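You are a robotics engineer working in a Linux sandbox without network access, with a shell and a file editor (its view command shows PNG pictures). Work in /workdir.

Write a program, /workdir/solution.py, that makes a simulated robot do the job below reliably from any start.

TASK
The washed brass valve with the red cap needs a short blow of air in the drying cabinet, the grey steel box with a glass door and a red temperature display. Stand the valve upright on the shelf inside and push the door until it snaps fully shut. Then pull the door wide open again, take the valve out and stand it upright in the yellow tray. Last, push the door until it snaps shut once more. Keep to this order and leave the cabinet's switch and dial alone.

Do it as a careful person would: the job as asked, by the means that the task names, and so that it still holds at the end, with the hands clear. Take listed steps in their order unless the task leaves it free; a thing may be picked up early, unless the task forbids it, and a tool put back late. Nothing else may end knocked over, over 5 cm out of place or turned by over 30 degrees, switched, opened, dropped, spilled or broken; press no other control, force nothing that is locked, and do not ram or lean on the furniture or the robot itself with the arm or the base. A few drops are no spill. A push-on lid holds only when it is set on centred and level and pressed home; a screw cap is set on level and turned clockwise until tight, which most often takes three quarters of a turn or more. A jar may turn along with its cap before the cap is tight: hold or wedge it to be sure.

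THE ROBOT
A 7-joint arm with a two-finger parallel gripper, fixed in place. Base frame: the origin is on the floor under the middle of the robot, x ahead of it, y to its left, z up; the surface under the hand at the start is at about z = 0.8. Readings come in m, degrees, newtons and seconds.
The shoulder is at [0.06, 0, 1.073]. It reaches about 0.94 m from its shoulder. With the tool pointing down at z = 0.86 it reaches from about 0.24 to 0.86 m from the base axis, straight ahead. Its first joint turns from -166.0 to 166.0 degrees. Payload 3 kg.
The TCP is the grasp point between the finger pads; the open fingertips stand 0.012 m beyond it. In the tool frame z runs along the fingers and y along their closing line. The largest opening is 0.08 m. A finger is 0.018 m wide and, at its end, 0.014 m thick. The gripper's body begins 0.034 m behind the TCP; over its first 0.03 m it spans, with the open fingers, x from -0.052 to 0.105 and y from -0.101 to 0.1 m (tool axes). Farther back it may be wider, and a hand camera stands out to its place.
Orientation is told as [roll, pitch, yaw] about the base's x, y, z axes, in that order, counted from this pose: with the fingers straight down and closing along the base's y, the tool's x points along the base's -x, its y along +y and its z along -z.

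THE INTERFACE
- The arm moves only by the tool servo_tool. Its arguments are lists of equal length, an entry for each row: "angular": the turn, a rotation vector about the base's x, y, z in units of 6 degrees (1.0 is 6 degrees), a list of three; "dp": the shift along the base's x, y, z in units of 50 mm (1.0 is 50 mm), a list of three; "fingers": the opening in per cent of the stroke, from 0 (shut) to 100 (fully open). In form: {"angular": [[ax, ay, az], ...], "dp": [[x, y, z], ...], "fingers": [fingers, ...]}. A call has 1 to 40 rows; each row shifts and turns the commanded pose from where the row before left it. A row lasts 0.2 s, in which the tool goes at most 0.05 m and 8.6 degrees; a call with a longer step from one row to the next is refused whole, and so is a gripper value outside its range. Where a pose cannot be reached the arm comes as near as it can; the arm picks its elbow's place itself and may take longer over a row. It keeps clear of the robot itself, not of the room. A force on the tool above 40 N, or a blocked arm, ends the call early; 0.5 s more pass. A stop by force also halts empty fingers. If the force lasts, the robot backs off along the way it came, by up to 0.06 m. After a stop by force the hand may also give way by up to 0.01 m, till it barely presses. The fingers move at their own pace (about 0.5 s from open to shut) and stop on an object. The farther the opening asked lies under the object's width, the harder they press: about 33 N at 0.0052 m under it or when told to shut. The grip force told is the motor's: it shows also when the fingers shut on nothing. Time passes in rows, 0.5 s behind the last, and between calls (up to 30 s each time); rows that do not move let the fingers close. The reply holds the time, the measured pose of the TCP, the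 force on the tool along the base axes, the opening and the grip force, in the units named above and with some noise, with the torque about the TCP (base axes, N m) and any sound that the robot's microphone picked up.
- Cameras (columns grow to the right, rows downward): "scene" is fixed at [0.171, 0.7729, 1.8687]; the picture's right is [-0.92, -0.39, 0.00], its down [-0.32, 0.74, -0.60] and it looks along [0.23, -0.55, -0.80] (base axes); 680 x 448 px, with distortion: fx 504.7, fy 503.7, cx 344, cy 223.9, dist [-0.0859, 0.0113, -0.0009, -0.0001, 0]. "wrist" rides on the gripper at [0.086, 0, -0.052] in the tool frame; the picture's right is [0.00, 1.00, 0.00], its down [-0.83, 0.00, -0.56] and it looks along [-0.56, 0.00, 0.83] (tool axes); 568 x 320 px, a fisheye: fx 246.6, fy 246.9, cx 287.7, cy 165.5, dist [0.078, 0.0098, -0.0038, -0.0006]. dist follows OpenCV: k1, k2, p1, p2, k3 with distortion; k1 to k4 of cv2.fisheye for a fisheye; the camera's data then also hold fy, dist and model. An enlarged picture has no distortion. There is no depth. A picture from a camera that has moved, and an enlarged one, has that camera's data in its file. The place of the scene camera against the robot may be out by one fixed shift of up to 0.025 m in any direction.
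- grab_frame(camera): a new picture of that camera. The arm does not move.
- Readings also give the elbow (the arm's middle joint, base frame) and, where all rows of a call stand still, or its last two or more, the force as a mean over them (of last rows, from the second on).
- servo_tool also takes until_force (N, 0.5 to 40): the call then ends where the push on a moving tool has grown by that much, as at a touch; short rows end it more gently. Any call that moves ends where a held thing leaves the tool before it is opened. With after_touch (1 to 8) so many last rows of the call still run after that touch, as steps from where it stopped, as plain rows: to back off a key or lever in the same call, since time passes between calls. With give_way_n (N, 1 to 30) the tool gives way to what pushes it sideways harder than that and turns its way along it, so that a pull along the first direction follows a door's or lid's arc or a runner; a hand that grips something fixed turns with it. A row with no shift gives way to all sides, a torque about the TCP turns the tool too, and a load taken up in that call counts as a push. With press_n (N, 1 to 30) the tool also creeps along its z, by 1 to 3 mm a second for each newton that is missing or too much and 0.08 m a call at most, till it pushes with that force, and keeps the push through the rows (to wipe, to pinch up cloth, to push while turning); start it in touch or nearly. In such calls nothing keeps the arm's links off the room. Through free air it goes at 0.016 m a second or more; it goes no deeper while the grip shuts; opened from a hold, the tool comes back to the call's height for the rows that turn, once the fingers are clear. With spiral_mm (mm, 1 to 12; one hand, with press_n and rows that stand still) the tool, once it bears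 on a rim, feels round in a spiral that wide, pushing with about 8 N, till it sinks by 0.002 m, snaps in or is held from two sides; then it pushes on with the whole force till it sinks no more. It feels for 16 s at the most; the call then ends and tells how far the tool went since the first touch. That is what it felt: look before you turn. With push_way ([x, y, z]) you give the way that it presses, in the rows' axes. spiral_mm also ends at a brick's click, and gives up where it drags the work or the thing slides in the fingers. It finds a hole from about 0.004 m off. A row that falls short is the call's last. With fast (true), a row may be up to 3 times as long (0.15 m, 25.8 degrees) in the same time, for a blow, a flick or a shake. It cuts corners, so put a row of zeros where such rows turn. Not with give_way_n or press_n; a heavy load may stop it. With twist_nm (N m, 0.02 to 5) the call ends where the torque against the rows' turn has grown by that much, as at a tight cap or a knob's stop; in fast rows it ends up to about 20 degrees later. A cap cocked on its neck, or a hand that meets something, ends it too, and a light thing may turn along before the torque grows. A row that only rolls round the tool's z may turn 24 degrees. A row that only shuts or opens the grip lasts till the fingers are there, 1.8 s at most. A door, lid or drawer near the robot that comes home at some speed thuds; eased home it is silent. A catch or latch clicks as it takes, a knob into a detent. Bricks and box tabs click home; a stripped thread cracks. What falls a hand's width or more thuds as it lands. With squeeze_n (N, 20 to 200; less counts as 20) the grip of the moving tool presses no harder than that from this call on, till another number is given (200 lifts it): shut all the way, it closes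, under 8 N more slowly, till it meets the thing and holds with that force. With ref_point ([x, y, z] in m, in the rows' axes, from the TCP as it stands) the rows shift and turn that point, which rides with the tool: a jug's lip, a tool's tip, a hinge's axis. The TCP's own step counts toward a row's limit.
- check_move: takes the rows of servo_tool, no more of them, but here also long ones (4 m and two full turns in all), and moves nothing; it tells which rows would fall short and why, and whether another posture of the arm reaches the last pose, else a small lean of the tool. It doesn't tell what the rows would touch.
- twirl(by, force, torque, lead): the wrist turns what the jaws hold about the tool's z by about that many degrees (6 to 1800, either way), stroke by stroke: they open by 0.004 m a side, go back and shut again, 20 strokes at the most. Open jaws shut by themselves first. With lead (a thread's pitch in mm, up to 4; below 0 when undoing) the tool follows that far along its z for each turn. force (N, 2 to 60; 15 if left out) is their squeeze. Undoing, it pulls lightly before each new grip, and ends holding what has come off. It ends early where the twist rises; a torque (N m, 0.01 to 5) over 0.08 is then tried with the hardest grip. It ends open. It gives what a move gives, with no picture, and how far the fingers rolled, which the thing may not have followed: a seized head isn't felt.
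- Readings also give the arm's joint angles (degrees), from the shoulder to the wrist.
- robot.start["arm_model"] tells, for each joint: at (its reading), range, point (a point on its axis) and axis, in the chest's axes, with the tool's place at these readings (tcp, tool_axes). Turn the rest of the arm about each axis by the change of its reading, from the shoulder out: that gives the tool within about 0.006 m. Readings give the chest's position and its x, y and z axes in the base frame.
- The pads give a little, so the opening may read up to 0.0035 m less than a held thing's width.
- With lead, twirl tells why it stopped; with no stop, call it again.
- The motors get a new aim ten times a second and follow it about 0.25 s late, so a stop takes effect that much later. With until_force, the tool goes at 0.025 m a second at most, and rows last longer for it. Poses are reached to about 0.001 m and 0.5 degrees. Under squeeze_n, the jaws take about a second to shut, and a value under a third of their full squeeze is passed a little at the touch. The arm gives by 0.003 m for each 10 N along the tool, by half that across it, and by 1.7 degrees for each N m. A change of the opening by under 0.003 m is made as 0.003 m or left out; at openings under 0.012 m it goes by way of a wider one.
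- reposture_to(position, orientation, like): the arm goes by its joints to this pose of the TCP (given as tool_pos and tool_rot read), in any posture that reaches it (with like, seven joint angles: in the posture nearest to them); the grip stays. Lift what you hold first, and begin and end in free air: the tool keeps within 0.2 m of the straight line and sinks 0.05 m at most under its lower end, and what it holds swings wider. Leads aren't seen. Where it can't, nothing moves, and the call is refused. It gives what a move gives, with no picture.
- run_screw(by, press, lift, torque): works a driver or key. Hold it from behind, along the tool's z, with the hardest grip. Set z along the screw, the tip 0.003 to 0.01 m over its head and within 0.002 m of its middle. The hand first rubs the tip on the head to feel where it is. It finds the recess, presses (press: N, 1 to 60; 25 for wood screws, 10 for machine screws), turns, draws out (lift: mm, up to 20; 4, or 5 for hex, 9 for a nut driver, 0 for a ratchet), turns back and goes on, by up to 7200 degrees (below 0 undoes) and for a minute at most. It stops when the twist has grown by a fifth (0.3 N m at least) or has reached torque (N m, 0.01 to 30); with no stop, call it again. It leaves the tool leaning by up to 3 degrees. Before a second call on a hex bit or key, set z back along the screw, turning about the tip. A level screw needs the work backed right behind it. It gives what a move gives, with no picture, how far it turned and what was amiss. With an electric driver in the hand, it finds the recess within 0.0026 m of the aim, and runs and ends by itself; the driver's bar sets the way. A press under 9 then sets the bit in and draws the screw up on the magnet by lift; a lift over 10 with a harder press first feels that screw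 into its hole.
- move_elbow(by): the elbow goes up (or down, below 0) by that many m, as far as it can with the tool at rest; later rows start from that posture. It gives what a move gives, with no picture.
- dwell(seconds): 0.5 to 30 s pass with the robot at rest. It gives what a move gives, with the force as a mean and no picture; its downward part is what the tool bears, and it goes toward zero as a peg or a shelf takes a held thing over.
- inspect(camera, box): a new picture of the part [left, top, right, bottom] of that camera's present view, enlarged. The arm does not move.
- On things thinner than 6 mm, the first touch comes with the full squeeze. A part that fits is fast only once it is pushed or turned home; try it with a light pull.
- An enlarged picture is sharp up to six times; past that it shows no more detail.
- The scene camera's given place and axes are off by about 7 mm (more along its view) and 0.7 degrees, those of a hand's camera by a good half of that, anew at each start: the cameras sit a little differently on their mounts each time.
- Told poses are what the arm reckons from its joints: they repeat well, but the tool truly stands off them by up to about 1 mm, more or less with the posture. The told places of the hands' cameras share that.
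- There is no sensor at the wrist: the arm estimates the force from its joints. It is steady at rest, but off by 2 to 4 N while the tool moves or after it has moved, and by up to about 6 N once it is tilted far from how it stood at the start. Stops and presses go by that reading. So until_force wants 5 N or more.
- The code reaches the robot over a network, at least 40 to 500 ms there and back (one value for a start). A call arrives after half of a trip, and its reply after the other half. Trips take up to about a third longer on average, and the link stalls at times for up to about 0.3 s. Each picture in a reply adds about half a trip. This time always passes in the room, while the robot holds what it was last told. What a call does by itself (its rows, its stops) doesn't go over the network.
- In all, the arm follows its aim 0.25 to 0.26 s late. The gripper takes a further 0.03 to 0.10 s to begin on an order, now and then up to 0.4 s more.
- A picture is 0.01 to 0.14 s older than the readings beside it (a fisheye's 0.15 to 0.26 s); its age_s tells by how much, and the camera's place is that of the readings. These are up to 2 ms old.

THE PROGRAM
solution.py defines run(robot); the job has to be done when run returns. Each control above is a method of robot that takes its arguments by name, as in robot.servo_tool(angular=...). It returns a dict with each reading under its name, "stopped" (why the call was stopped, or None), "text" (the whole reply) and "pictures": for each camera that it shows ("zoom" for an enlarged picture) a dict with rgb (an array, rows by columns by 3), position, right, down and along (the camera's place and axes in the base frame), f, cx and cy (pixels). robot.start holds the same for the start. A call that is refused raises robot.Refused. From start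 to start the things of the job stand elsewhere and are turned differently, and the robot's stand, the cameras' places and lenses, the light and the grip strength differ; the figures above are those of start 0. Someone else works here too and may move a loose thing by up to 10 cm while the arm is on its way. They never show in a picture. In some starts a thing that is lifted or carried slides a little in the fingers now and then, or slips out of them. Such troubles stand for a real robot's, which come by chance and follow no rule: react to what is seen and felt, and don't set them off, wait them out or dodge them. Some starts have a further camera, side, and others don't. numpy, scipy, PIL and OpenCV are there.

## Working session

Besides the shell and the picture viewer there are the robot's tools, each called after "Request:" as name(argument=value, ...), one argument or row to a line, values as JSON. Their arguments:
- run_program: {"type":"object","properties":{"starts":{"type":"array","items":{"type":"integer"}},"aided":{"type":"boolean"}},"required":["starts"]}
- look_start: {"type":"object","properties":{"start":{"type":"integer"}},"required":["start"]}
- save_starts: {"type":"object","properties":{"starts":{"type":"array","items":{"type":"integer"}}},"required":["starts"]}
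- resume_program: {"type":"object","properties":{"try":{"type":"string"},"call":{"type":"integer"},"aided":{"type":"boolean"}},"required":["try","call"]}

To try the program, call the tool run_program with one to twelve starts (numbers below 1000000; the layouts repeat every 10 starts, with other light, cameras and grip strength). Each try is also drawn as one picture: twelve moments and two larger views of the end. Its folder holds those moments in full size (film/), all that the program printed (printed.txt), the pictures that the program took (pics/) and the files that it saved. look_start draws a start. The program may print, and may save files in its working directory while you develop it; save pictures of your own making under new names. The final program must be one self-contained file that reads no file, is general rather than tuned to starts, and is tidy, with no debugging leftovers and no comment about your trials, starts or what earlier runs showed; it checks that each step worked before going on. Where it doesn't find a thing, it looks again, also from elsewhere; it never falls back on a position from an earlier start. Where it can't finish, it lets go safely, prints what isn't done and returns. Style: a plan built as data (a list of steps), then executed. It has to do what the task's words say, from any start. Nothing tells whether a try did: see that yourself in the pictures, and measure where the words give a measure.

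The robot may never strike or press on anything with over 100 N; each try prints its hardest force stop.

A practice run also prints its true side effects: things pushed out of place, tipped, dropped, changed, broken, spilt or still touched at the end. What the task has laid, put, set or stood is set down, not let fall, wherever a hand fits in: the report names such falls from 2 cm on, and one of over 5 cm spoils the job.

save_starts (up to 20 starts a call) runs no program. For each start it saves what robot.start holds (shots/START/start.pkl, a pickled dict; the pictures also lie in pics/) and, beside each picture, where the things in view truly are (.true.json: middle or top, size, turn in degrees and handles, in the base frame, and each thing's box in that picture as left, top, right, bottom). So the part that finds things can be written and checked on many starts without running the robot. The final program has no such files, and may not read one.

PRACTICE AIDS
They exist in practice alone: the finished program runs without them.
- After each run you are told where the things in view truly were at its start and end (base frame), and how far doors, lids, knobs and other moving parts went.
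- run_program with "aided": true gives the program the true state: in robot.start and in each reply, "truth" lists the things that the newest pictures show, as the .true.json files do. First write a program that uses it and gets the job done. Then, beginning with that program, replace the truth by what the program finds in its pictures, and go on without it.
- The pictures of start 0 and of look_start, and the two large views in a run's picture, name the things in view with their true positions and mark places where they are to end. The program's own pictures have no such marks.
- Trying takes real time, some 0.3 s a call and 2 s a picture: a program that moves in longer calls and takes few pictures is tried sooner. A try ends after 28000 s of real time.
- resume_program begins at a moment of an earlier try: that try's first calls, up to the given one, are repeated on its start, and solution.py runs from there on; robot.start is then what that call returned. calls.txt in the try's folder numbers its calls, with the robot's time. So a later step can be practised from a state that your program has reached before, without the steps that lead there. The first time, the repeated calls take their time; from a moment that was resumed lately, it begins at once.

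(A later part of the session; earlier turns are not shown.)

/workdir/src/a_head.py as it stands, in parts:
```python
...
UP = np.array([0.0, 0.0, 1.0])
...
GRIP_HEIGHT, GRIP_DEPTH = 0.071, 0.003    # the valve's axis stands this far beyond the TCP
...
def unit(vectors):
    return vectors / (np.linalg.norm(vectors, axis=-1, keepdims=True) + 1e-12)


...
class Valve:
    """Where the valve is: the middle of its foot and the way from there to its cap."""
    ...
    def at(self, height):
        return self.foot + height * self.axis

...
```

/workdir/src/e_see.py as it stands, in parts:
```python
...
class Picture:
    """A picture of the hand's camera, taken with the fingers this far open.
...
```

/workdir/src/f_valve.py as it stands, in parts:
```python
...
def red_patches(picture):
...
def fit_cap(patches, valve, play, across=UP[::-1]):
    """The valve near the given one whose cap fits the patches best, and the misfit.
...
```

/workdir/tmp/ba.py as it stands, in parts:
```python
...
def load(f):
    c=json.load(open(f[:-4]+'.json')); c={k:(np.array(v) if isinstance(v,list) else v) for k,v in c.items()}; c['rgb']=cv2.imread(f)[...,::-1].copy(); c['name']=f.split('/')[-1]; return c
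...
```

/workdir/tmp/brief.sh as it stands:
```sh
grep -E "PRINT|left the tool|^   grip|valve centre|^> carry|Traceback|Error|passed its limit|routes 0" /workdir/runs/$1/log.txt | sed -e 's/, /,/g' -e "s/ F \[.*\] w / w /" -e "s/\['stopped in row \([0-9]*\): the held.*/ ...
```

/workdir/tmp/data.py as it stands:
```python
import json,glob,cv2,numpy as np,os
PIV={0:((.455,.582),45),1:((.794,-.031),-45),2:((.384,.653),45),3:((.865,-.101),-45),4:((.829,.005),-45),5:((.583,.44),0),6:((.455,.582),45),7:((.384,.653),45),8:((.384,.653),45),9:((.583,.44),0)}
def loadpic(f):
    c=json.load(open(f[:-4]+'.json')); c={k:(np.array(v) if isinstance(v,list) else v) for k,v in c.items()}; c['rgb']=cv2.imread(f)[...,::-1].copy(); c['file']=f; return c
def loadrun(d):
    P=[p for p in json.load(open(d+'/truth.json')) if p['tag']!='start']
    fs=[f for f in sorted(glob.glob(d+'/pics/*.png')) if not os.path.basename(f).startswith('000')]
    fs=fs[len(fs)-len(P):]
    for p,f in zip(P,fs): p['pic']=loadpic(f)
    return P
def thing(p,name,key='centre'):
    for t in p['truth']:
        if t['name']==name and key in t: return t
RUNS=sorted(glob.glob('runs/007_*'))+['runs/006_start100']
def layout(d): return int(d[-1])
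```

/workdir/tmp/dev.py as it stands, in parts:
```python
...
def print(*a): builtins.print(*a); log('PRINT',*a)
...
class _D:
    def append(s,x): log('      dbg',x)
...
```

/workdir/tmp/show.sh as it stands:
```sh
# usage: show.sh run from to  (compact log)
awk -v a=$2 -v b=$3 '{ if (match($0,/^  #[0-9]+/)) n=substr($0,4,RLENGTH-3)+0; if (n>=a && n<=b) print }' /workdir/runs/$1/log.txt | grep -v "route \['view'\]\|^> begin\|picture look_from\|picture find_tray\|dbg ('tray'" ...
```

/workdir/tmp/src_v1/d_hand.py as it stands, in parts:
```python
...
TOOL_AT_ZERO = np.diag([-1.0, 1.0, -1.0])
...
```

Request:
run_program(
  starts=[101,103,109,110,100,108],
  aided=true,
)

```text
start 101: the program ran to its end; ended at 359 s after 213 calls; force stops 0; side effects: none; picture: runs/010_start101/film.png
truly, at the start (base frame, m): relief valve middle [0.507, -0.067, 0.845], turned -131.0 degrees; drying shelf top [0.778, -0.269, 0.886], turned -135.0 degrees; dryer door middle [0.684, 0.115, 0.98], turned to 100.0 degrees (shut 0.0, open 110.0); stripped parts tray top [0.289, -0.39, 0.804], turned -135.0 degrees; setting cap middle [0.507, -0.067, 0.903], turned to 0.0 degrees (shut 0.0, open 180.0); used valve ball middle [0.381, -0.227, 0.826], turned 45.0 degrees; dryer heat dial middle [0.496, -0.335, 1.01], turned to 0.0 degrees (shut 0.0, open 120.0)
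truly, at the end (base frame, m): relief valve middle [0.197, -0.564, 0.849], turned 160.0 degrees; dryer door middle [0.67, -0.164, 0.98], turned to -0.0 degrees (shut 0.0, open 110.0); stripped parts tray top [0.289, -0.39, 0.804], turned -135.0 degrees; setting cap middle [0.197, -0.564, 0.906], turned to 0.6 degrees (shut 0.0, open 180.0); shaft key middle [0.169, -0.467, 0.812], turned -135.0 degrees; shaft key middle [0.141, -0.439, 0.812], turned -135.0 degrees; valve disc middle [0.31, -0.411, 0.812], turned 45.0 degrees; valve disc middle [0.254, -0.354, 0.812], turned 45.0 degrees; stripped parts tray middle [0.289, -0.39, 0.812], turned -135.0 degrees; coil button middle [0.354, -0.651, 0.853], slid to -0.0 (shut 0.0, open 0.004); dryer heat dial middle [0.496, -0.335, 1.01], turned to 0.0 degrees (shut 0.0, open 120.0); used valve ball middle [0.332, -0.277, 0.826], turned 45.0 degrees; used rack piston middle [0.399, -0.351, 0.837], turned 45.0 degrees; fan switch middle [0.496, -0.335, 0.9], turned to 90.0 degrees (shut 0.0, open 90.0); used valve ball middle [0.381, -0.227, 0.826], turned 45.0 degrees; used rack piston middle [0.452, -0.298, 0.837], turned 45.0 degrees
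truly, parts that move: dryer door turns from 0 (shut) to 110 (open) degrees: 100 at the start, -0 to 100 on the way, -0 at the end; setting cap turns from 0 (shut) to 180 (open) degrees: 0 at the start, 0 to 0.8 on the way, 0.6 at the end; dryer heat dial turns from 0 (shut) to 120 (open) degrees: 0 at the start, 0 to 0 on the way, 0 at the end; fan switch turns from 0 (shut) to 90 (open) degrees: 90 at the start, 90 to 90 on the way, 90 at the end; coil button slides from 0 (shut) to 4 (open) mm: -0 at the start, -0 to -0 on the way, -0 at the end; bath start button slides from 0 (shut) to 4 (open) mm: -0 at the start, -0 to -0 on the way, -0 at the end; plate switch turns from 0 (shut) to 90 (open) degrees: 0 at the start, 0 to 0 on the way, 0 at the end
Looking for the valve again: the valve is not in the fingers.
All steps are done.

start 103: the program ran to its end; ended at 397 s after 226 calls; force stops 0; side effects: none; picture: runs/010_start103/film.png
truly, at the start (base frame, m): relief valve middle [0.523, -0.112, 0.845], turned -80.0 degrees; drying shelf top [0.849, -0.339, 0.886], turned -135.0 degrees; dryer door middle [0.755, 0.044, 0.98], turned to 100.0 degrees (shut 0.0, open 110.0); stripped parts tray top [0.284, -0.461, 0.804], turned 48.0 degrees; dryer heat dial middle [0.567, -0.406, 1.01], turned to 0.0 degrees (shut 0.0, open 120.0); shaft key middle [0.401, -0.377, 0.812], turned 48.0 degrees; valve disc middle [0.262, -0.441, 0.812], turned -132.0 degrees; stripped parts tray middle [0.284, -0.461, 0.812], turned 48.0 degrees; shaft key middle [0.43, -0.404, 0.812], turned 48.0 degrees; setting cap middle [0.523, -0.112, 0.903], turned to 0.0 degrees (shut 0.0, open 180.0); valve disc middle [0.321, -0.495, 0.812], turned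 -132.0 degrees; fan switch middle [0.567, -0.406, 0.9], turned to 90.0 degrees (shut 0.0, open 90.0); used rack piston middle [0.177, -0.505, 0.837], turned -132.0 degrees; used valve ball middle [0.247, -0.576, 0.826], turned -132.0 degrees; used rack piston middle [0.126, -0.561, 0.837], turned -132.0 degrees
truly, at the end (base frame, m): relief valve middle [0.31, -0.366, 0.849], turned -141.0 degrees; drying shelf top [0.849, -0.339, 0.886], turned -135.0 degrees; dryer door middle [0.741, -0.234, 0.98], turned to -0.0 degrees (shut 0.0, open 110.0); stripped parts tray top [0.284, -0.461, 0.804], turned 48.0 degrees; setting cap middle [0.31, -0.366, 0.906], turned to 0.1 degrees (shut 0.0, open 180.0); valve disc middle [0.262, -0.441, 0.812], turned -132.0 degrees; dryer heat dial middle [0.567, -0.406, 1.01], turned to 0.0 degrees (shut 0.0, open 120.0); shaft key middle [0.401, -0.377, 0.812], turned 48.0 degrees; stripped parts tray middle [0.284, -0.461, 0.812], turned 48.0 degrees; shaft key middle [0.43, -0.404, 0.812], turned 48.0 degrees; valve disc middle [0.321, -0.495, 0.812], turned -132.0 degrees; used rack piston middle [0.177, -0.505, 0.837], turned -132.0 degrees; fan switch middle [0.567, -0.406, 0.9], turned to 90.0 degrees (shut 0.0, open 90.0); used valve ball middle [0.247, -0.576, 0.826], turned -132.0 degrees; used rack piston middle [0.126, -0.561, 0.837], turned -132.0 degrees; used valve ball middle [0.2, -0.628, 0.826], turned -132.0 degrees
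truly, parts that move: dryer door turns from 0 (shut) to 110 (open) degrees: 100 at the start, 0 to 100 on the way, -0 at the end; dryer heat dial turns from 0 (shut) to 120 (open) degrees: 0 at the start, 0 to 0 on the way, 0 at the end; setting cap turns from 0 (shut) to 180 (open) degrees: 0 at the start, 0 to 0.2 on the way, 0.1 at the end; fan switch turns from 0 (shut) to 90 (open) degrees: 90 at the start, 90 to 90 on the way, 90 at the end; bath start button slides from 0 (shut) to 4 (open) mm: -0 at the start, -0 to -0 on the way, -0 at the end; coil button slides from 0 (shut) to 4 (open) mm: -0 at the start, -0 to -0 on the way, -0 at the end
Looking for the valve again: the valve is not in the fingers.
All steps are done.

start 109: the program ran to its end; ended at 505 s after 269 calls; force stops 1, the hardest at 51 N; side effects: none; picture: runs/010_start109/film.png
truly, at the start (base frame, m): relief valve middle [0.371, 0.306, 0.845], turned -135.0 degrees; drying shelf top [0.74, 0.26, 0.886], turned -90.0 degrees; dryer door middle [0.402, 0.465, 0.98], turned to 100.0 degrees (shut 0.0, open 110.0); stripped parts tray top [0.494, -0.302, 0.804], turned -111.0 degrees; dryer heat dial middle [0.588, 0.014, 1.01], turned to 0.0 degrees (shut 0.0, open 120.0); fan switch middle [0.588, 0.014, 0.9], turned to 90.0 degrees (shut 0.0, open 90.0); setting cap middle [0.371, 0.306, 0.903], turned to 0.0 degrees (shut 0.0, open 180.0); used valve ball middle [0.512, -0.116, 0.826], turned 69.0 degrees; used valve ball middle [0.487, -0.181, 0.826], turned 69.0 degrees; used rack piston middle [0.605, -0.152, 0.837], turned 69.0 degrees
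truly, at the end (base frame, m): relief valve middle [0.493, -0.426, 0.849], turned -78.0 degrees; drying shelf top [0.74, 0.26, 0.886], turned -90.0 degrees; dryer door middle [0.589, 0.258, 0.98], turned to -0.0 degrees (shut 0.0, open 110.0); stripped parts tray top [0.494, -0.302, 0.804], turned -111.0 degrees; setting cap middle [0.493, -0.426, 0.906], turned to 0.1 degrees (shut 0.0, open 180.0); shaft key middle [0.416, -0.422, 0.812], turned -111.0 degrees; shaft key middle [0.378, -0.407, 0.812], turned -111.0 degrees; valve disc middle [0.447, -0.284, 0.812], turned 69.0 degrees; valve disc middle [0.522, -0.313, 0.812], turned 69.0 degrees; stripped parts tray middle [0.494, -0.302, 0.812], turned -111.0 degrees; used valve ball middle [0.487, -0.181, 0.826], turned 69.0 degrees; used rack piston middle [0.578, -0.222, 0.837], turned 69.0 degrees; coil button middle [0.71, -0.31, 0.853], slid to -0.0 (shut 0.0, open 0.004); used valve ball middle [0.512, -0.116, 0.826], turned 69.0 degrees; used rack piston middle [0.605, -0.152, 0.837], turned 69.0 degrees; dryer heat dial middle [0.588, 0.014, 1.01], turned to 0.0 degrees (shut 0.0, open 120.0)
truly, parts that move: dryer door turns from 0 (shut) to 110 (open) degrees: 100 at the start, -0 to 100 on the way, -0 at the end; dryer heat dial turns from 0 (shut) to 120 (open) degrees: 0 at the start, 0 to 0 on the way, 0 at the end; fan switch turns from 0 (shut) to 90 (open) degrees: 90 at the start, 90 to 90 on the way, 90 at the end; setting cap turns from 0 (shut) to 180 (open) degrees: 0 at the start, 0 to 0.3 on the way, 0.1 at the end; coil button slides from 0 (shut) to 4 (open) mm: -0 at the start, -0 to -0 on the way, -0 at the end; plate switch turns from 0 (shut) to 90 (open) degrees: 0 at the start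, 0 to 0 on the way, 0 at the end; bath start button slides from 0 (shut) to 4 (open) mm: -0 at the start, -0 to -0 on the way, -0 at the end
Looking for the valve again: the valve is not in the fingers.
Looking for the valve again: the valve is not in the fingers.
Looking for the valve again: the hand did not get through (stopped in row 7: the force on the tool passed its limit at 51 N (the readings are from after the stop); the commanded pose is now the measured one).
All steps are done.

start 110: the program ran to its end; ended at 289 s after 170 calls; force stops 0; side effects: none; picture: runs/010_start110/film.png
truly, at the start (base frame, m): relief valve middle [0.45, 0.294, 0.845], turned 5.0 degrees; drying shelf top [0.693, 0.566, 0.886], turned -45.0 degrees; dryer door middle [0.309, 0.472, 0.98], turned to 100.0 degrees (shut 0.0, open 110.0); stripped parts tray top [0.909, -0.004, 0.804], turned -22.0 degrees; bath start button middle [0.319, 0.743, 0.86], slid to -0.0 (shut 0.0, open 0.004); setting cap middle [0.45, 0.294, 0.903], turned to 0.0 degrees (shut 0.0, open 180.0); shop rag middle [0.17, 0.67, 0.801], its own corners [[0.315, 0.685, 0.801], [0.167, 0.809, 0.806], [0.038, 0.662, 0.801], [0.186, 0.536, 0.801]], 100% lying open
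truly, at the end (base frame, m): relief valve middle [0.86, 0.008, 0.849], turned -59.0 degrees; drying shelf top [0.693, 0.566, 0.886], turned -45.0 degrees; dryer door middle [0.588, 0.458, 0.98], turned to -0.0 degrees (shut 0.0, open 110.0); stripped parts tray top [0.909, -0.004, 0.804], turned -22.0 degrees; setting cap middle [0.86, 0.008, 0.906], turned to 0.0 degrees (shut 0.0, open 180.0); used valve ball middle [0.723, 0.018, 0.826], turned 158.0 degrees; dryer heat dial middle [0.759, 0.284, 1.01], turned to 0.0 degrees (shut 0.0, open 120.0); used valve ball middle [0.788, -0.008, 0.826], turned 158.0 degrees; used rack piston middle [0.761, 0.111, 0.837], turned 158.0 degrees; used rack piston middle [0.83, 0.082, 0.837], turned 158.0 degrees; valve disc middle [0.89, -0.05, 0.812], turned 158.0 degrees; fan switch middle [0.759, 0.284, 0.9], turned to 90.0 degrees (shut 0.0, open 90.0); valve disc middle [0.92, 0.024, 0.812], turned 158.0 degrees; stripped parts tray middle [0.909, -0.004, 0.812], turned -22.0 degrees; shaft key middle [1.012, -0.121, 0.812], turned -22.0 degrees; shaft key middle [1.027, -0.084, 0.812], turned -22.0 degrees
truly, parts that move: dryer door turns from 0 (shut) to 110 (open) degrees: 100 at the start, -0 to 100.3 on the way, -0 at the end; bath start button slides from 0 (shut) to 4 (open) mm: -0 at the start, -0 to -0 on the way, -0 at the end; setting cap turns from 0 (shut) to 180 (open) degrees: 0 at the start, 0 to 0 on the way, 0 at the end; dryer heat dial turns from 0 (shut) to 120 (open) degrees: 0 at the start, 0 to 0 on the way, 0 at the end; fan switch turns from 0 (shut) to 90 (open) degrees: 90 at the start, 90 to 90 on the way, 90 at the end; coil button slides from 0 (shut) to 4 (open) mm: -0 at the start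, -0 to -0 on the way, -0 at the end
All steps are done.

start 100: the program ran to its end; ended at 322 s after 175 calls; force stops 0; side effects: none; picture: runs/010_start100/film.png
truly, at the start (base frame, m): relief valve middle [0.45, 0.294, 0.845], turned 5.0 degrees; drying shelf top [0.693, 0.566, 0.886], turned -45.0 degrees; dryer door middle [0.309, 0.472, 0.98], turned to 100.0 degrees (shut 0.0, open 110.0); stripped parts tray top [0.909, -0.004, 0.804], turned -22.0 degrees
truly, at the end (base frame, m): relief valve middle [0.965, -0.031, 0.849], turned -56.0 degrees; dryer door middle [0.588, 0.458, 0.98], turned to -0.0 degrees (shut 0.0, open 110.0); stripped parts tray top [0.909, -0.004, 0.804], turned -22.0 degrees; setting cap middle [0.965, -0.031, 0.906], turned to 0.0 degrees (shut 0.0, open 180.0); used valve ball middle [0.788, -0.008, 0.826], turned 158.0 degrees; valve disc middle [0.89, -0.05, 0.812], turned 158.0 degrees; used valve ball middle [0.723, 0.018, 0.826], turned 158.0 degrees; used rack piston middle [0.83, 0.082, 0.837], turned 158.0 degrees; stripped parts tray middle [0.909, -0.004, 0.812], turned -22.0 degrees; valve disc middle [0.92, 0.024, 0.812], turned 158.0 degrees; used rack piston middle [0.761, 0.111, 0.837], turned 158.0 degrees; dryer heat dial middle [0.759, 0.284, 1.01], turned to 0.0 degrees (shut 0.0, open 120.0); shaft key middle [1.012, -0.121, 0.812], turned -22.0 degrees; shaft key middle [1.027, -0.084, 0.812], turned -22.0 degrees; fan switch middle [0.759, 0.284, 0.9], turned to 90.0 degrees (shut 0.0, open 90.0); coil button middle [1.075, 0.142, 0.853], slid to -0.0 (shut 0.0, open 0.004)
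truly, parts that move: dryer door turns from 0 (shut) to 110 (open) degrees: 100 at the start, -0 to 100 on the way, -0 at the end; dryer heat dial turns from 0 (shut) to 120 (open) degrees: 0 at the start, 0 to 0 on the way, 0 at the end; setting cap turns from 0 (shut) to 180 (open) degrees: 0 at the start, 0 to 0 on the way, 0 at the end; fan switch turns from 0 (shut) to 90 (open) degrees: 90 at the start, 90 to 90 on the way, 90 at the end; coil button slides from 0 (shut) to 4 (open) mm: -0 at the start, -0 to -0 on the way, -0 at the end; bath start button slides from 0 (shut) to 4 (open) mm: -0 at the start, -0 to -0 on the way, -0 at the end
All steps are done.

start 108: the program ran to its end; ended at 280 s after 170 calls; force stops 0; side effects: none; picture: runs/010_start108/film.png
truly, at the start (base frame, m): relief valve middle [0.488, 0.379, 0.845], turned 102.0 degrees; drying shelf top [0.622, 0.636, 0.886], turned -45.0 degrees; dryer door middle [0.238, 0.543, 0.98], turned to 100.0 degrees (shut 0.0, open 110.0); stripped parts tray top [0.912, 0.003, 0.804], turned -56.0 degrees; setting cap middle [0.488, 0.379, 0.903], turned to 0.0 degrees (shut 0.0, open 180.0); dryer heat dial middle [0.688, 0.355, 1.01], turned to 0.0 degrees (shut 0.0, open 120.0); fan switch middle [0.688, 0.355, 0.9], turned to 90.0 degrees (shut 0.0, open 90.0)
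truly, at the end (base frame, m): relief valve middle [0.948, -0.052, 0.849], turned 79.0 degrees; dryer door middle [0.517, 0.528, 0.98], turned to -0.0 degrees (shut 0.0, open 110.0); stripped parts tray top [0.912, 0.003, 0.804], turned -56.0 degrees; setting cap middle [0.948, -0.052, 0.906], turned to 0.0 degrees (shut 0.0, open 180.0); valve disc middle [0.871, -0.025, 0.812], turned 124.0 degrees; used valve ball middle [0.809, 0.066, 0.826], turned 124.0 degrees; stripped parts tray middle [0.912, 0.003, 0.812], turned -56.0 degrees; valve disc middle [0.937, 0.02, 0.812], turned 124.0 degrees; used valve ball middle [0.769, 0.123, 0.826], turned 124.0 degrees; shaft key middle [0.933, -0.152, 0.812], turned -56.0 degrees; used rack piston middle [0.894, 0.118, 0.837], turned 124.0 degrees; shaft key middle [0.966, -0.13, 0.812], turned -56.0 degrees; used rack piston middle [0.852, 0.18, 0.837], turned 124.0 degrees; coil button middle [1.004, 0.212, 0.853], slid to -0.0 (shut 0.0, open 0.004); dryer heat dial middle [0.688, 0.355, 1.01], turned to 0.0 degrees (shut 0.0, open 120.0); fan switch middle [0.688, 0.355, 0.9], turned to 90.0 degrees (shut 0.0, open 90.0)
truly, parts that move: dryer door turns from 0 (shut) to 110 (open) degrees: 100 at the start, 0 to 100.3 on the way, -0 at the end; setting cap turns from 0 (shut) to 180 (open) degrees: 0 at the start, 0 to 0 on the way, 0 at the end; dryer heat dial turns from 0 (shut) to 120 (open) degrees: 0 at the start, 0 to 0 on the way, 0 at the end; fan switch turns from 0 (shut) to 90 (open) degrees: 90 at the start, 90 to 90 on the way, 90 at the end; coil button slides from 0 (shut) to 4 (open) mm: -0 at the start, -0 to -0 on the way, -0 at the end; bath start button slides from 0 (shut) to 4 (open) mm: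 -0 at the start, -0 to -0 on the way, -0 at the end; bath lid turns from 0 (shut) to 95 (open) degrees: -0 at the start, -0 to -0 on the way, -0 at the end; time dial turns from 0 (shut) to 120 (open) degrees: 0 at the start, 0 to 0 on the way, 0 at the end
All steps are done.
```

```bash
cd /workdir && for r in 101 103 109; do echo == $r; sh tmp/brief.sh 010_start$r; done; grep -n "passed its limit" runs/010_start109/log.txt | cut -c1-60
```

```text
== 101
   valve lean 0 local [-0.1775 -0.2276  0.058 ] way 45
   grip [-0.1798 -0.2259  0.0718] h-36 p15 slant 15 held 0.071 down [ 0.09  -0.18   0.157] h-12 p15
   valve lean 0 local [ 0.0829 -0.1688  0.144 ] way 45
   grip [ 0.0803 -0.1682  0.1583] h-12 p25 slant 25 held 0.071 down [-0.065 -0.71   0.075] h-48 p25
  #139 t 233.8 [0.5127,-0.0882,0.8918] [0.0,65.1,93.7] w 0.0 24.3 [17,15,-8,139,-72,68,-29] V [0.571,-0.109,0.817] tilt 91 cap [0.594,-0.161,0.816]  LEFT row 7
PRINT Looking for the valve again: the valve is not in the fingers.
   valve lean 90 local [-0.0887 -0.2193  0.017 ] way -21
   grip [-0.0762 -0.2246  0.0199] h-61 p105 slant 15 held 0.071 down [-0.065 -0.77   0.075] h-60 p15
PRINT All steps are done.
== 103
   valve lean 0 local [-0.235  -0.2495  0.058 ] way 45
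   grip [-0.2369 -0.2474  0.0718] h-48 p15 slant 15 held 0.071 down [ 0.09  -0.18   0.157] h-12 p15
   valve lean 0 local [ 0.0913 -0.1814  0.1432] way 45
   grip [ 0.0887 -0.1808  0.1575] h-12 p25 slant 25 held 0.071 down [-0.2052 -0.5446  0.075 ] h-96 p25
  #131 t 234.2 [0.6496,-0.1406,0.9801] [-0.5,65.0,122.6] w 0.0 25.0 [-7,11,2,129,-103,47,-44] V [0.686,-0.187,0.817] tilt 91 cap [0.713,-0.238,0.816]  LEFT row 10
PRINT Looking for the valve again: the valve is not in the fingers.
   valve lean 90 local [-0.0492 -0.1929  0.017 ] way -17
   grip [-0.0616 -0.189   0.02  ] h163 p90 slant 180 held 0.045 down [-0.125 -0.18   0.02 ] h135 p90
   valve lean 90 local [-0.1176 -0.1896  0.017 ] way -45
   grip [-0.1078 -0.1993  0.0199] h-45 p105 slant 15 held 0.071 down [-0.2036 -0.5745  0.075 ] h-96 p15
PRINT All steps are done.
== 109
   valve lean 0 local [-0.2127 -0.1336  0.058 ] way -0
   grip [-0.2156 -0.133   0.0718] h-12 p15 slant 15 held 0.071 down [ 0.09  -0.18   0.157] h-12 p15
   valve lean 0 local [ 0.0938 -0.1797  0.1432] way -0
   grip [ 0.0909 -0.1791  0.157 ] h-12 p15 slant 15 held 0.071 down [-0.1    -0.8861  0.075 ] h-72 p15
  #133 t 234.4 [0.4389,0.2585,0.9796] [-0.3,74.9,167.6] w 0.0 27.7 [58,-6,-6,155,-105,65,-31] V [0.497,0.244,0.817] tilt 91 cap [0.552,0.225,0.816]  LEFT row 11
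PRINT Looking for the valve again: the valve is not in the fingers.
   valve lean 90 local [-0.0694 -0.2014  0.017 ] way -18
   grip [-0.0818 -0.1974  0.02  ] h162 p90 slant 180 held 0.045 down [-0.125 -0.24   0.02 ] h-135 p90
  #157 t 274.8 [0.4586,0.2114,0.8441] [0.1,-0.3,28.9] w 0.0 28.8 [76,14,-44,146,24,25,-18] V [0.458,0.208,0.817] tilt 91 cap [0.508,0.237,0.816]  LEFT row 10
PRINT Looking for the valve again: the valve is not in the fingers.
   valve lean 90 local [-0.1112 -0.2236  0.017 ] way 31
   grip [-0.0996 -0.2156  0.0197] h71 p115 slant 25 held 0.071 down [-0.0928 -0.8675  0.075 ] h-84 p25
  #195 t 358.4 [0.4245,0.16,0.8946] [-0.2,10.4,-167.6] w 0.0328 38.1 [-82,42,95,156,-74,43,-118] V [0.428,0.155,0.849] tilt 6 cap [0.425,0.161,0.906] ['stops so far: 1,the hardest at 51 N','
PRINT Looking for the valve again: the hand did not get through (stopped in row 7: the force on the tool passed its limit at 51 N (the readings are from after the stop); the commanded pose i
   valve lean 0 local [-0.1549 -0.2903  0.058 ] way -0
   grip [-0.1557 -0.2929  0.0723] h72 p25 slant 25 held 0.071 down [-0.0928 -0.8675  0.075 ] h72 p25
PRINT All steps are done.
340:  #195 t 358.4 [0.4245, 0.16, 0.8946] [-0.2, 10.4, -167.
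341:PRINT Looking for the valve again: the hand did not get 
```

```bash
cd /workdir && sh tmp/show.sh 010_start109 180 222 215 | grep -v "picture\|dbg ('there\|strays"; sh tmp/show.sh 010_start101 30 60 200 | grep -v "picture\|dbg ('there\|strays"
```

```text
  #180 t 325.3 [0.4832,0.2239,0.8317] [-0.1,-24.8,-108.7] F[-2.5,0.3,-2.3] w 0.0324 37.4 [-34,58,72,122,-66,85,-176] V [0.465,0.181,0.823] tilt 83 cap [0.487,0.234,0.829] 
      dbg ('held',([-0.0221,-0.0028, 0.0103]),([0.0379,0.0032,0.0934]),3.361599320126344)
  #182 t 327.2 [0.4233,0.2189,0.8421] [-0.1,-24.7,-108.7] F[-1.6,-0.5,-3.5] w 0.0324 36.7 [-40,55,77,132,-64,83,-170] V [0.407,0.177,0.827] tilt 76 cap [0.426,0.229,0.841] 
      dbg ('held',([-0.0189,-0.0012, 0.0081]),([-0.1204, 0.0265,-0.1952]),3.976106586052873)
  #184 t 334.9 [0.4233,0.059,0.8928] [0.6,65.3,97.1] F[-1.0,0.9,0.2] w 0.0324 37.3 [-83,-23,117,147,-41,64,-33] V [0.424,0.052,0.846] tilt 5 cap [0.423,0.056,0.904] 
      dbg ('held',([-0.016 , 0.001 , 0.0082]),([-0.0492, 0.0023,-0.0924]),0.5497291482501813)
  #186 t 340.4 [0.4913,-0.4295,0.9649] [0.3,65.2,96.7] F[0.3,-0.7,-4.0] w 0.0324 36.8 [-106,35,73,132,-122,70,-52] V [0.493,-0.434,0.916] tilt 5 cap [0.491,-0.43,0.973] 
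      dbg ('held',([-0.0218, 0.0006, 0.0103]),([-0.0421, 0.0015,-0.0806]),0.8343610565558657)
  #188 t 341.9 [0.4917,-0.4298,0.8991] [0.9,65.5,97.3] F[-1.8,-2.0,6.7] w 0.0324 36.7 [-98,43,64,131,-130,74,-48] V [0.493,-0.434,0.85] tilt 4 cap [0.492,-0.431,0.908] 
      dbg ('held',([-0.0183, 0.0002, 0.0095]),([-0.0331,-0.0009,-0.0647]),0.9298337953388844)
> set_down
  #190 t 343.4 [0.4913,-0.4296,0.8988] [1.2,65.7,97.5] F[-2.0,-2.1,-1.1] w 0.0324 37.5 [-97,42,64,131,-130,74,-47] V [0.492,-0.434,0.85] tilt 3 cap [0.491,-0.431,0.907] ['stopped in row 2: the force on the tool chan
  #191 t 344.9 [0.4913,-0.429,0.899] [-0.8,64.9,95.2] F[-1.9,-0.8,-3.5] w 0.0324 36.9 [-98,42,64,131,-129,74,-47] V [0.492,-0.432,0.85] tilt 2 cap [0.491,-0.43,0.907] ['stopped in row 4: the force on the tool change
  #192 t 346.2 [0.4913,-0.4292,0.899] [-0.9,65.0,95.2] F[-1.5,-0.3,-3.0] w 0.0324 37.1 [-98,42,64,131,-129,74,-47] V [0.492,-0.432,0.85] tilt 2 cap [0.491,-0.43,0.907] ['stopped in row 4: the force on the tool chang
  #193 t 347.8 [0.4915,-0.4289,0.8988] [0.6,65.1,96.5] F[-2.4,-0.1,-2.6] w 0.0324 36.8 [-97,42,63,131,-129,74,-47] V [0.492,-0.432,0.85] tilt 2 cap [0.491,-0.43,0.907] ['stopped in row 4: the force on the tool chang
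  #194 t 356.4 [0.4238,0.1303,0.8942] [-0.1,26.0,164.1] F[-0.6,-5.5,17.6] w 0.0324 36.8 [-90,33,103,161,-93,43,-73] V [0.424,0.13,0.845] tilt 0 cap [0.424,0.13,0.903] 
  #195 t 358.4 [0.4245,0.16,0.8946] [-0.2,10.4,-167.6] F[0.3,-1.4,-0.8] w 0.0328 38.1 [-82,42,95,156,-74,43,-118] V [0.428,0.155,0.849] tilt 6 cap [0.425,0.161,0.906] ['stops so far: 1,the hardest at 51 N','stopped 
PRINT Looking for the valve again: the hand did not get through (stopped in row 7: the force on the tool passed its limit at 51 N (the readings are from after the stop); the commanded pose is now the measured one).
> let_go
  #196 t 359.5 [0.4248,0.1606,0.8925] [0.0,10.1,-167.6] F[-0.4,-2.7,-2.1] w 0.0328 38.0 [-81,41,95,156,-74,43,-118] V [0.428,0.155,0.847] tilt 7 cap [0.426,0.162,0.904] ['stops so far: 1,the hardest at 51 N','stoppe
  #197 t 361.0 [0.4248,0.1606,0.8925] [0.0,10.1,-167.6] F[-0.3,-2.4,0.3] w 0.0587 0.0 [-81,41,95,156,-74,43,-118] V [0.429,0.149,0.845] tilt 0 cap [0.429,0.149,0.903] ['stops so far: 1,the hardest at 51 N']
  #198 t 363.6 [0.4164,0.1576,0.9421] [0.0,10.1,-167.6] F[0.6,-1.1,-1.8] w 0.0587 0.2 [-90,47,108,158,-66,52,-122] V [0.429,0.149,0.845] tilt 0 cap [0.429,0.149,0.903] ['stops so far: 1,the hardest at 51 N']
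  #199 t 367.5 [0.4175,0.1592,1.0217] [0.0,10.1,-167.6] F[-1.2,-1.0,-0.5] w 0.0587 0.1 [-94,54,121,154,-56,64,-127] V [0.429,0.149,0.845] tilt 0 cap [0.429,0.149,0.903] ['stops so far: 1,the hardest at 51 N']
> find_valve
  #200 t 388.2 [0.482,0.3473,1.2274] [-29.6,24.8,-171.6] F[-0.2,-0.8,1.1] w 0.0587 0.1 [-67,51,120,127,-48,48,-124] V [0.429,0.149,0.845] tilt 0 cap [0.429,0.149,0.903] ['stops so far: 1,the hardest at 51 N']
  #201 t 389.8 [0.4414,0.481,1.4824] [-68.9,28.0,177.8] F[0.3,-0.2,-1.8] w 0.0587 0.1 [-42,46,119,101,-38,31,-121] V [0.429,0.149,0.845] tilt 0 cap None ['stops so far: 1,the hardest at 51 N']
  #202 t 391.4 [0.3686,0.597,1.3628] [-29.1,34.9,178.4] F[1.2,-0.1,1.8] w 0.0587 0.1 [-14,22,97,89,-53,60,-99] V [0.429,0.149,0.845] tilt 0 cap None ['stops so far: 1,the hardest at 51 N']
  #203 t 393.1 [0.2673,0.5371,1.5043] [-54.4,54.8,123.2] F[-0.4,-0.5,-2.2] w 0.0587 0.0 [14,3,78,76,-74,93,-73] V [0.429,0.149,0.845] tilt 0 cap None ['stops so far: 1,the hardest at 51 N']
  #204 t 395.3 [0.4104,0.4015,1.2828] [15.4,56.5,165.9] F[2.2,-1.4,-0.8] w 0.0587 0.1 [32,-6,34,105,-54,91,-87] V [0.429,0.149,0.845] tilt 0 cap None ['stops so far: 1,the hardest at 51 N']
  #205 t 397.3 [0.4184,0.158,1.0871] [38.2,20.9,160.7] F[-0.1,0.1,2.4] w 0.0587 0.1 [49,-14,-8,133,-35,90,-102] V [0.429,0.149,0.845] tilt 0 cap [0.429,0.149,0.903] ['stops so far: 1,the hardest at 51 N']
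  #206 t 399.3 [0.4001,0.1028,1.1212] [0.1,25.8,98.8] F[0.4,-1.2,0.7] w 0.0587 0.1 [62,-35,-26,141,-36,88,-51] V [0.429,0.149,0.845] tilt 0 cap [0.429,0.149,0.903] ['stops so far: 1,the hardest at 51 N']
  #207 t 401.4 [0.373,0.0929,1.0784] [-0.1,6.5,52.4] F[0.4,-2.0,0.7] w 0.0587 0.1 [76,-56,-46,148,-38,87,1] V [0.429,0.149,0.845] tilt 0 cap [0.429,0.149,0.903] ['stops so far: 1,the hardest at 51 N']
  #208 t 402.8 [0.373,0.093,1.0785] [-0.1,6.5,52.5] F[0.3,-1.8,0.7] w 0.0796 0.0 [76,-56,-46,148,-38,87,0] V [0.429,0.149,0.845] tilt 0 cap [0.429,0.149,0.903] ['stops so far: 1,the hardest at 51 N']
  #210 t 405.3 [0.3668,0.1562,1.0999] [-0.3,2.9,0.2] F[1.1,-0.3,1.1] w 0.0796 0.1 [64,-43,-31,147,-20,75,46] V [0.429,0.149,0.845] tilt 0 cap [0.429,0.149,0.903] ['stops so far: 1,the hardest at 51 N']
  #211 t 407.2 [0.373,0.226,1.0785] [-0.1,6.1,-52.7] F[0.4,-1.2,1.5] w 0.0796 0.0 [50,-30,-15,146,-2,63,90] V [0.429,0.149,0.845] tilt 0 cap [0.429,0.149,0.903] ['stops so far: 1,the hardest at 51 N']
  #213 t 409.1 [0.3255,0.1831,1.1251] [1.2,2.7,-25.9] F[0.2,-1.5,0.2] w 0.0796 0.0 [69,-50,-29,148,-19,78,80] V [0.429,0.149,0.845] tilt 0 cap [0.429,0.149,0.903] ['stops so far: 1,the hardest at 51 N']
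  #214 t 410.8 [0.3175,0.1597,1.0928] [0.2,3.4,0.0] F[0.0,-1.0,0.3] w 0.0796 0.0 [98,-75,-48,150,-43,96,77] V [0.429,0.149,0.845] tilt 0 cap [0.429,0.149,0.903] ['stops so far: 1,the hardest at 51 N']
      dbg ('cap',([-0.155,-0.29 , 0.101]),([0.0391,0.0261,0.9989]),3,0.77,0.67)
   valve centre [0.4285 0.149  0.8448] cap [0.4285 0.149  0.9028] lean 0 local [-0.1549 -0.2903  0.058 ] way -0
> valve_routes tray
   routes 80 3.5s
  #216 t 418.4 [0.3268,0.1099,1.0372] [-36.1,22.1,-75.0] F[-0.5,-2.4,1.9] w 0.0796 0.1 [49,-23,-36,144,7,92,85] V [0.429,0.149,0.845] tilt 0 cap [0.429,0.149,0.903] ['stops so far: 1,the hardest at 51 N']
  #217 t 420.4 [0.345,0.1547,1.0292] [-24.6,51.4,-91.9] F[-2.3,-0.3,0.0] w 0.0796 0.1 [10,-22,-8,155,46,82,62] V [0.429,0.149,0.845] tilt 0 cap [0.429,0.149,0.903] ['stops so far: 1,the hardest at 51 N']
  #218 t 422.3 [0.4109,0.0948,0.9775] [0.3,65.0,-107.6] F[-0.3,0.2,0.7] w 0.0796 0.1 [-28,-21,19,166,85,71,37] V [0.429,0.149,0.845] tilt 0 cap [0.429,0.149,0.903] ['stops so far: 1,the hardest at 51 N']
   route carry score 1.88 gap 0.023 jr 8 [-31. -22.  22. 166.  86.  72.  37.]
   grip [-0.1557 -0.2929  0.0723] h72 p25 slant 25 held 0.071 down [-0.0928 -0.8675  0.075 ] h72 p25
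> reach_valve
  #220 t 426.6 [0.4108,0.0949,0.8979] [0.3,65.0,-107.6] F[0.1,-0.4,1.7] w 0.0796 0.2 [-28,-3,20,163,90,64,22] V [0.429,0.149,0.845] tilt 0 cap [0.429,0.149,0.903] ['stops so far: 1,the hardest at 51 N']
  #222 t 430.1 [0.4275,0.1466,0.8717] [0.3,65.0,-107.6] F[-1.5,-0.2,0.4] w 0.0796 0.1 [-23,5,25,159,101,58,17] V [0.429,0.149,0.845] tilt 0 cap [0.429,0.149,0.903] ['stops so far: 1,the hardest at 51 N']
   valve centre [0.428  0.1491 0.8448] cap [0.428  0.1491 0.9028] lean 0 local [-0.1554 -0.2902  0.058 ] way -0
> carry
  #31 t 53.1 [0.4963,-0.0089,0.8854] [0.0,75.1,99.0] F[-2.1,0.7,-0.6] w 0.08 0.2 [13,21,11,137,-73,85,-21] V [0.507,-0.067,0.845] tilt 0 cap [0.507,-0.067,0.903] 
  #33 t 56.6 [0.5046,-0.0665,0.8696] [-0.6,74.7,98.4] F[-1.1,-1.9,-0.7] w 0.08 0.2 [9,22,6,139,-80,80,-20] V [0.507,-0.067,0.845] tilt 0 cap [0.507,-0.067,0.903] 
   valve centre [ 0.5055 -0.0687  0.8434] cap [ 0.5055 -0.0687  0.9014] lean 0 local [-0.1787 -0.2331  0.058 ] way 45
> carry
  #34 t 58.2 [0.5048,-0.0662,0.8699] [-0.2,74.7,98.8] F[-0.2,-0.9,0.6] w 0.0295 33.0 [9,22,6,139,-80,80,-20] V [0.505,-0.067,0.845] tilt 0 cap [0.505,-0.067,0.903] 
      dbg ('held',([ 0.0003, 0.0023,-0.0005]),([-0.0079, 0.0026,-0.0277]),0.41141264074552386)
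  #36 t 59.7 [0.5087,-0.0633,0.891] [-0.5,74.7,98.6] F[-1.2,-1.6,-5.2] w 0.0293 32.8 [9,18,7,139,-79,80,-22] V [0.508,-0.061,0.854] tilt 6 cap [0.509,-0.067,0.911] 
      dbg ('held',([-0.0112, 0.0023, 0.0051]),([0.0151,0.0052,0.0649]),0.47078233020453397)
  #38 t 61.6 [0.552,-0.0957,0.9039] [-0.6,74.7,98.4] F[-1.9,-0.6,-6.1] w 0.0293 32.8 [6,20,4,134,-83,78,-27] V [0.552,-0.093,0.866] tilt 6 cap [0.553,-0.099,0.924] 
      dbg ('held',([-0.0115, 0.0023, 0.0056]),([0.0155,0.004 ,0.067 ]),0.4103064187424946)
  #40 t 63.3 [0.5797,-0.0667,0.904] [-0.4,74.9,122.6] F[-2.2,-0.2,-4.4] w 0.0293 33.0 [6,16,3,140,-106,68,-24] V [0.579,-0.064,0.867] tilt 6 cap [0.582,-0.07,0.924] 
      dbg ('held',([-0.0117, 0.0018, 0.005 ]),([0.016 ,0.0048,0.0695]),0.41796915437229754)
  #42 t 66.4 [0.689,-0.1772,0.9899] [-0.1,74.9,122.9] F[-2.7,1.2,-3.6] w 0.0293 32.8 [-2,18,-4,122,-111,52,-38] V [0.688,-0.175,0.952] tilt 6 cap [0.691,-0.18,1.01] 
      dbg ('held',([-0.0118, 0.002 , 0.005 ]),([0.0148,0.0076,0.0635]),0.42842050068753496)
  #44 t 67.9 [0.732,-0.2195,0.9904] [-0.2,74.9,122.8] F[-1.8,0.1,-4.0] w 0.0293 32.5 [-5,25,-6,111,-112,48,-41] V [0.731,-0.217,0.953] tilt 6 cap [0.734,-0.222,1.01] 
      dbg ('held',([-0.0113, 0.002 , 0.0044]),([0.0058,0.0015,0.0226]),0.5167902578177458)
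> set_down
  #46 t 69.5 [0.7318,-0.2191,0.9753] [-0.2,74.9,122.8] F[-2.5,0.1,-3.7] w 0.0293 32.9 [-5,26,-6,111,-113,48,-39] V [0.731,-0.217,0.938] tilt 6 cap [0.734,-0.222,0.995] 
  #47 t 72.2 [0.7316,-0.2192,0.9708] [-0.1,74.9,122.9] F[-1.6,-0.2,-3.2] w 0.0293 32.7 [-5,27,-6,111,-113,48,-39] V [0.731,-0.217,0.933] tilt 6 cap [0.734,-0.222,0.991] ['stopped in row 10: the force 
  #48 t 73.6 [0.7316,-0.2191,0.9707] [-0.1,74.8,122.9] F[-1.8,-0.4,-0.5] w 0.0603 0.1 [-5,27,-6,111,-113,48,-39] V [0.736,-0.209,0.931] tilt 0 cap [0.736,-0.209,0.989] 
  #49 t 77.0 [0.6337,-0.108,0.9837] [-0.2,74.9,122.8] F[-2.3,-1.9,0.0] w 0.0603 0.2 [3,11,-1,133,-106,60,-36] V [0.736,-0.209,0.931] tilt 0 cap [0.736,-0.209,0.989] 
> find_valve
  #51 t 79.4 [0.6167,-0.0914,1.0756] [-41.8,39.8,54.7] F[-1.0,-1.8,0.5] w 0.0603 0.1 [3,-1,0,128,-68,58,-26] V [0.736,-0.209,0.931] tilt 0 cap [0.736,-0.209,0.989] 
  #52 t 81.1 [0.6032,-0.0241,1.1764] [-28.4,-1.6,33.6] F[-1.1,0.5,0.3] w 0.0603 0.0 [5,-12,-1,122,-29,57,-16] V [0.736,-0.209,0.931] tilt 0 cap [0.736,-0.209,0.989] 
  #53 t 82.5 [0.5599,-0.1693,1.1698] [0.1,-8.4,-16.3] F[-1.9,0.3,1.4] w 0.0603 0.0 [3,-12,-20,119,-4,64,1] V [0.736,-0.209,0.931] tilt 0 cap [0.736,-0.209,0.989] 
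  #54 t 84.0 [0.5605,-0.1695,1.169] [-0.1,-8.4,-16.2] F[-1.1,-1.0,0.3] w 0.08 0.1 [3,-12,-20,119,-4,64,1] V [0.736,-0.209,0.931] tilt 0 cap [0.736,-0.209,0.989] 
  #56 t 86.9 [0.6321,-0.0418,1.1739] [0.0,-11.2,-60.5] F[-1.0,0.8,0.3] w 0.08 0.0 [6,-2,-7,107,-11,69,63] V [0.736,-0.209,0.931] tilt 0 cap [0.736,-0.209,0.989] 
  #58 t 89.8 [0.5212,-0.0091,1.0819] [-0.1,-33.3,-44.8] F[-1.7,0.4,-0.7] w 0.08 0.1 [46,-30,-38,146,-60,54,90] V [0.736,-0.209,0.931] tilt 0 cap [0.736,-0.209,0.989] 
      dbg ('cap',([ 0.083,-0.169, 0.188]),([ 0.0488,-0.0413, 0.998 ]),3,1.04,0.72)
      dbg ('cap',([ 0.13 ,-0.76 , 0.047]),([0.1993,0.9037,0.379 ]),3,0.25,2.23)
   valve centre [ 0.7361 -0.208   0.9294] cap [ 0.7361 -0.208   0.9874] lean 0 local [ 0.0829 -0.1688  0.144 ] way 45
> shut_door
> reach_edge 0.0
  #60 t 94.1 [0.6563,0.1397,1.2834] [11.7,-31.4,-33.5] F[-3.3,0.8,-0.1] w 0.08 0.1 [48,-8,-29,106,-25,54,58] V [0.736,-0.209,0.931] tilt 0 cap None 
```

```bash
cd /workdir && sh tmp/show.sh 010_start109 172 180 215 | grep -v "picture\|strays"; cat > tmp/v7.py <<'E'
exec(open('tmp/scene.py').read()); exec(open('src/d_hand.py').read())
R=[]
for d in sorted(sum([glob.glob('runs/%s*'%a) for a in sys.argv[1:]],[])):
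    P=loadrun(d); m=pickle.load(open(glob.glob(d+'/state_*_survey.pkl')[0],'rb'))['mount']
    for p in P:
        t=thing(p,'relief valve'); cp=thing(p,'setting cap')
        if not(p['tag'].endswith('/carry') and 0.02<p['width']<0.04 and t and cp): continue
        A=Rotation.from_euler('xyz',p['tool_rot'],degrees=True).as_matrix()@TOOL_AT_ZERO; tcp=np.array(p['tool_pos'])
        pitch=np.degrees(np.arcsin(-A[2,2]))
        if t['tilt']>30 or pitch>34: continue
        g=Picture(p['pic'],p['width'],m); fw=unit(A[:,2]*[1,1,0]); v0=Valve(tcp+0.003*A[:,2]-GRIP_HEIGHT*UP)
        pa=max(red_patches(g),key=lambda q:q.across); ta=unit(np.array(cp['centre'])-t['centre']); row=[np.degrees(np.arcsin(ta@fw)),t['tilt']]
        for play in(0.06,0.3):
            v,mis=fit_cap([pa],v0,(0.02,0.02,0.05,0.01,play),fw); row+=[np.degrees(np.arcsin(v.axis@fw)),mis]
        o=v.at(0.1)-v0.at(0.1); row+=[o@fw*1000,o[2]*1000,(cp['centre'][2]-0.003-v0.at(0.1)[2])*1000]
        R.append(row)
        if t['tilt']>2: print(d[5:],p['n'],np.round(row,1))
R=np.array(R); Z=R[R[:,1]<=2]; print(len(Z),'unslid mean',Z.mean(0).round(1),'sd',Z.std(0).round(1),'max',np.abs(Z).max(0).round(1))
E
python tmp/v7.py 008 009 010
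```

```text
  #172 t 313.8 [0.3751,0.204,0.9977] [-5.2,-38.2,-119.7] F[0.2,0.2,0.3] w 0.0796 0.1 [-51,26,94,128,-26,96,-179] V [0.458,0.208,0.817] tilt 91 cap [0.508,0.237,0.816] 
  #173 t 315.4 [0.4887,0.2399,0.9352] [0.0,-25.2,-108.7] F[-0.5,0.3,1.0] w 0.0796 0.1 [-37,52,84,118,-57,94,-179] V [0.458,0.208,0.817] tilt 91 cap [0.508,0.237,0.816] 
   route carry score 3.26 gap 0.012 jr 12 [ -37.   54.   85.  118.  -59.   95. -178.]
   grip [-0.0996 -0.2156  0.0197] h71 p115 slant 25 held 0.071 down [-0.0928 -0.8675  0.075 ] h-84 p25
> reach_valve
      dbg ('there',1.0,0.97)
  #175 t 319.5 [0.4888,0.2395,0.856] [0.0,-25.0,-108.7] F[-1.1,-0.1,2.0] w 0.0796 0.1 [-33,57,75,119,-64,88,-176] V [0.458,0.208,0.817] tilt 91 cap [0.508,0.237,0.816] 
      dbg ('there',1.0,0.98)
  #177 t 322.0 [0.483,0.2232,0.8196] [0.0,-25.1,-108.7] F[0.4,-0.1,1.2] w 0.0796 0.0 [-33,58,71,121,-67,84,-175] V [0.458,0.208,0.817] tilt 91 cap [0.508,0.237,0.816] 
   valve centre [0.461  0.209  0.8168] cap [0.5105 0.2392 0.8168] lean 90 local [-0.1112 -0.2236  0.017 ] way 31
> carry
  #178 t 324.0 [0.4831,0.2235,0.8197] [0.0,-25.0,-108.7] F[-0.9,-0.6,0.4] w 0.0324 37.3 [-33,58,71,121,-67,84,-175] V [0.464,0.181,0.817] tilt 90 cap [0.487,0.234,0.817] 
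      dbg ('held',([-0.0215,-0.0026, 0.0125]),([0.0325,0.0038,0.0782]),2.7313781490897484)
  #180 t 325.3 [0.4832,0.2239,0.8317] [-0.1,-24.8,-108.7] F[-2.5,0.3,-2.3] w 0.0324 37.4 [-34,58,72,122,-66,85,-176] V [0.465,0.181,0.823] tilt 83 cap [0.487,0.234,0.829] 
010_start101 37 [  6.1   6.    0.8   0.6   6.9   0.5   2.2 -11.5 -10.2]
010_start101 39 [  6.    6.    3.9   0.4   5.5   0.4   2.  -12.7 -11.1]
010_start101 41 [  7.2   6.    1.5   0.6   7.3   0.4   2.  -12.7 -11.2]
010_start101 43 [  5.7   6.    3.7   0.4   5.4   0.4   1.9 -12.5 -11.1]
010_start101 45 [  5.8   6.    3.9   0.4   5.3   0.4   1.6 -12.7 -11.6]
010_start101 166 [-16.2  17.  -16.7   0.5 -17.5   0.5  -1.3 -18.4 -18.2]
010_start101 168 [-13.9  14.  -15.3   0.4 -15.9   0.4  -0.5 -19.9 -18.2]
010_start101 170 [-13.9  14.  -15.7   0.4 -16.3   0.4  -0.5 -19.9 -18.9]
010_start109 185 [ -4.    5.   -6.    0.5  -6.3   0.5   0.4 -18.  -19.5]
010_start109 187 [ -4.1   5.   -5.2   0.8  -5.6   0.8  -1.2 -23.2 -22.6]
010_start109 189 [ -3.1   4.    1.    0.9  -5.3   0.9  -0.7 -22.8 -21.9]
117 unslid mean [ 0.1  0.2 -1.4  0.5 -2.1  0.5 -0.3  0.4  0.1] sd [0.3 0.4 1.2 0.2 3.  0.2 0.8 1.7 1.7] max [ 1.4  1.   6.5  1.6 14.4  1.6  2.2  5.2  5.3]
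```

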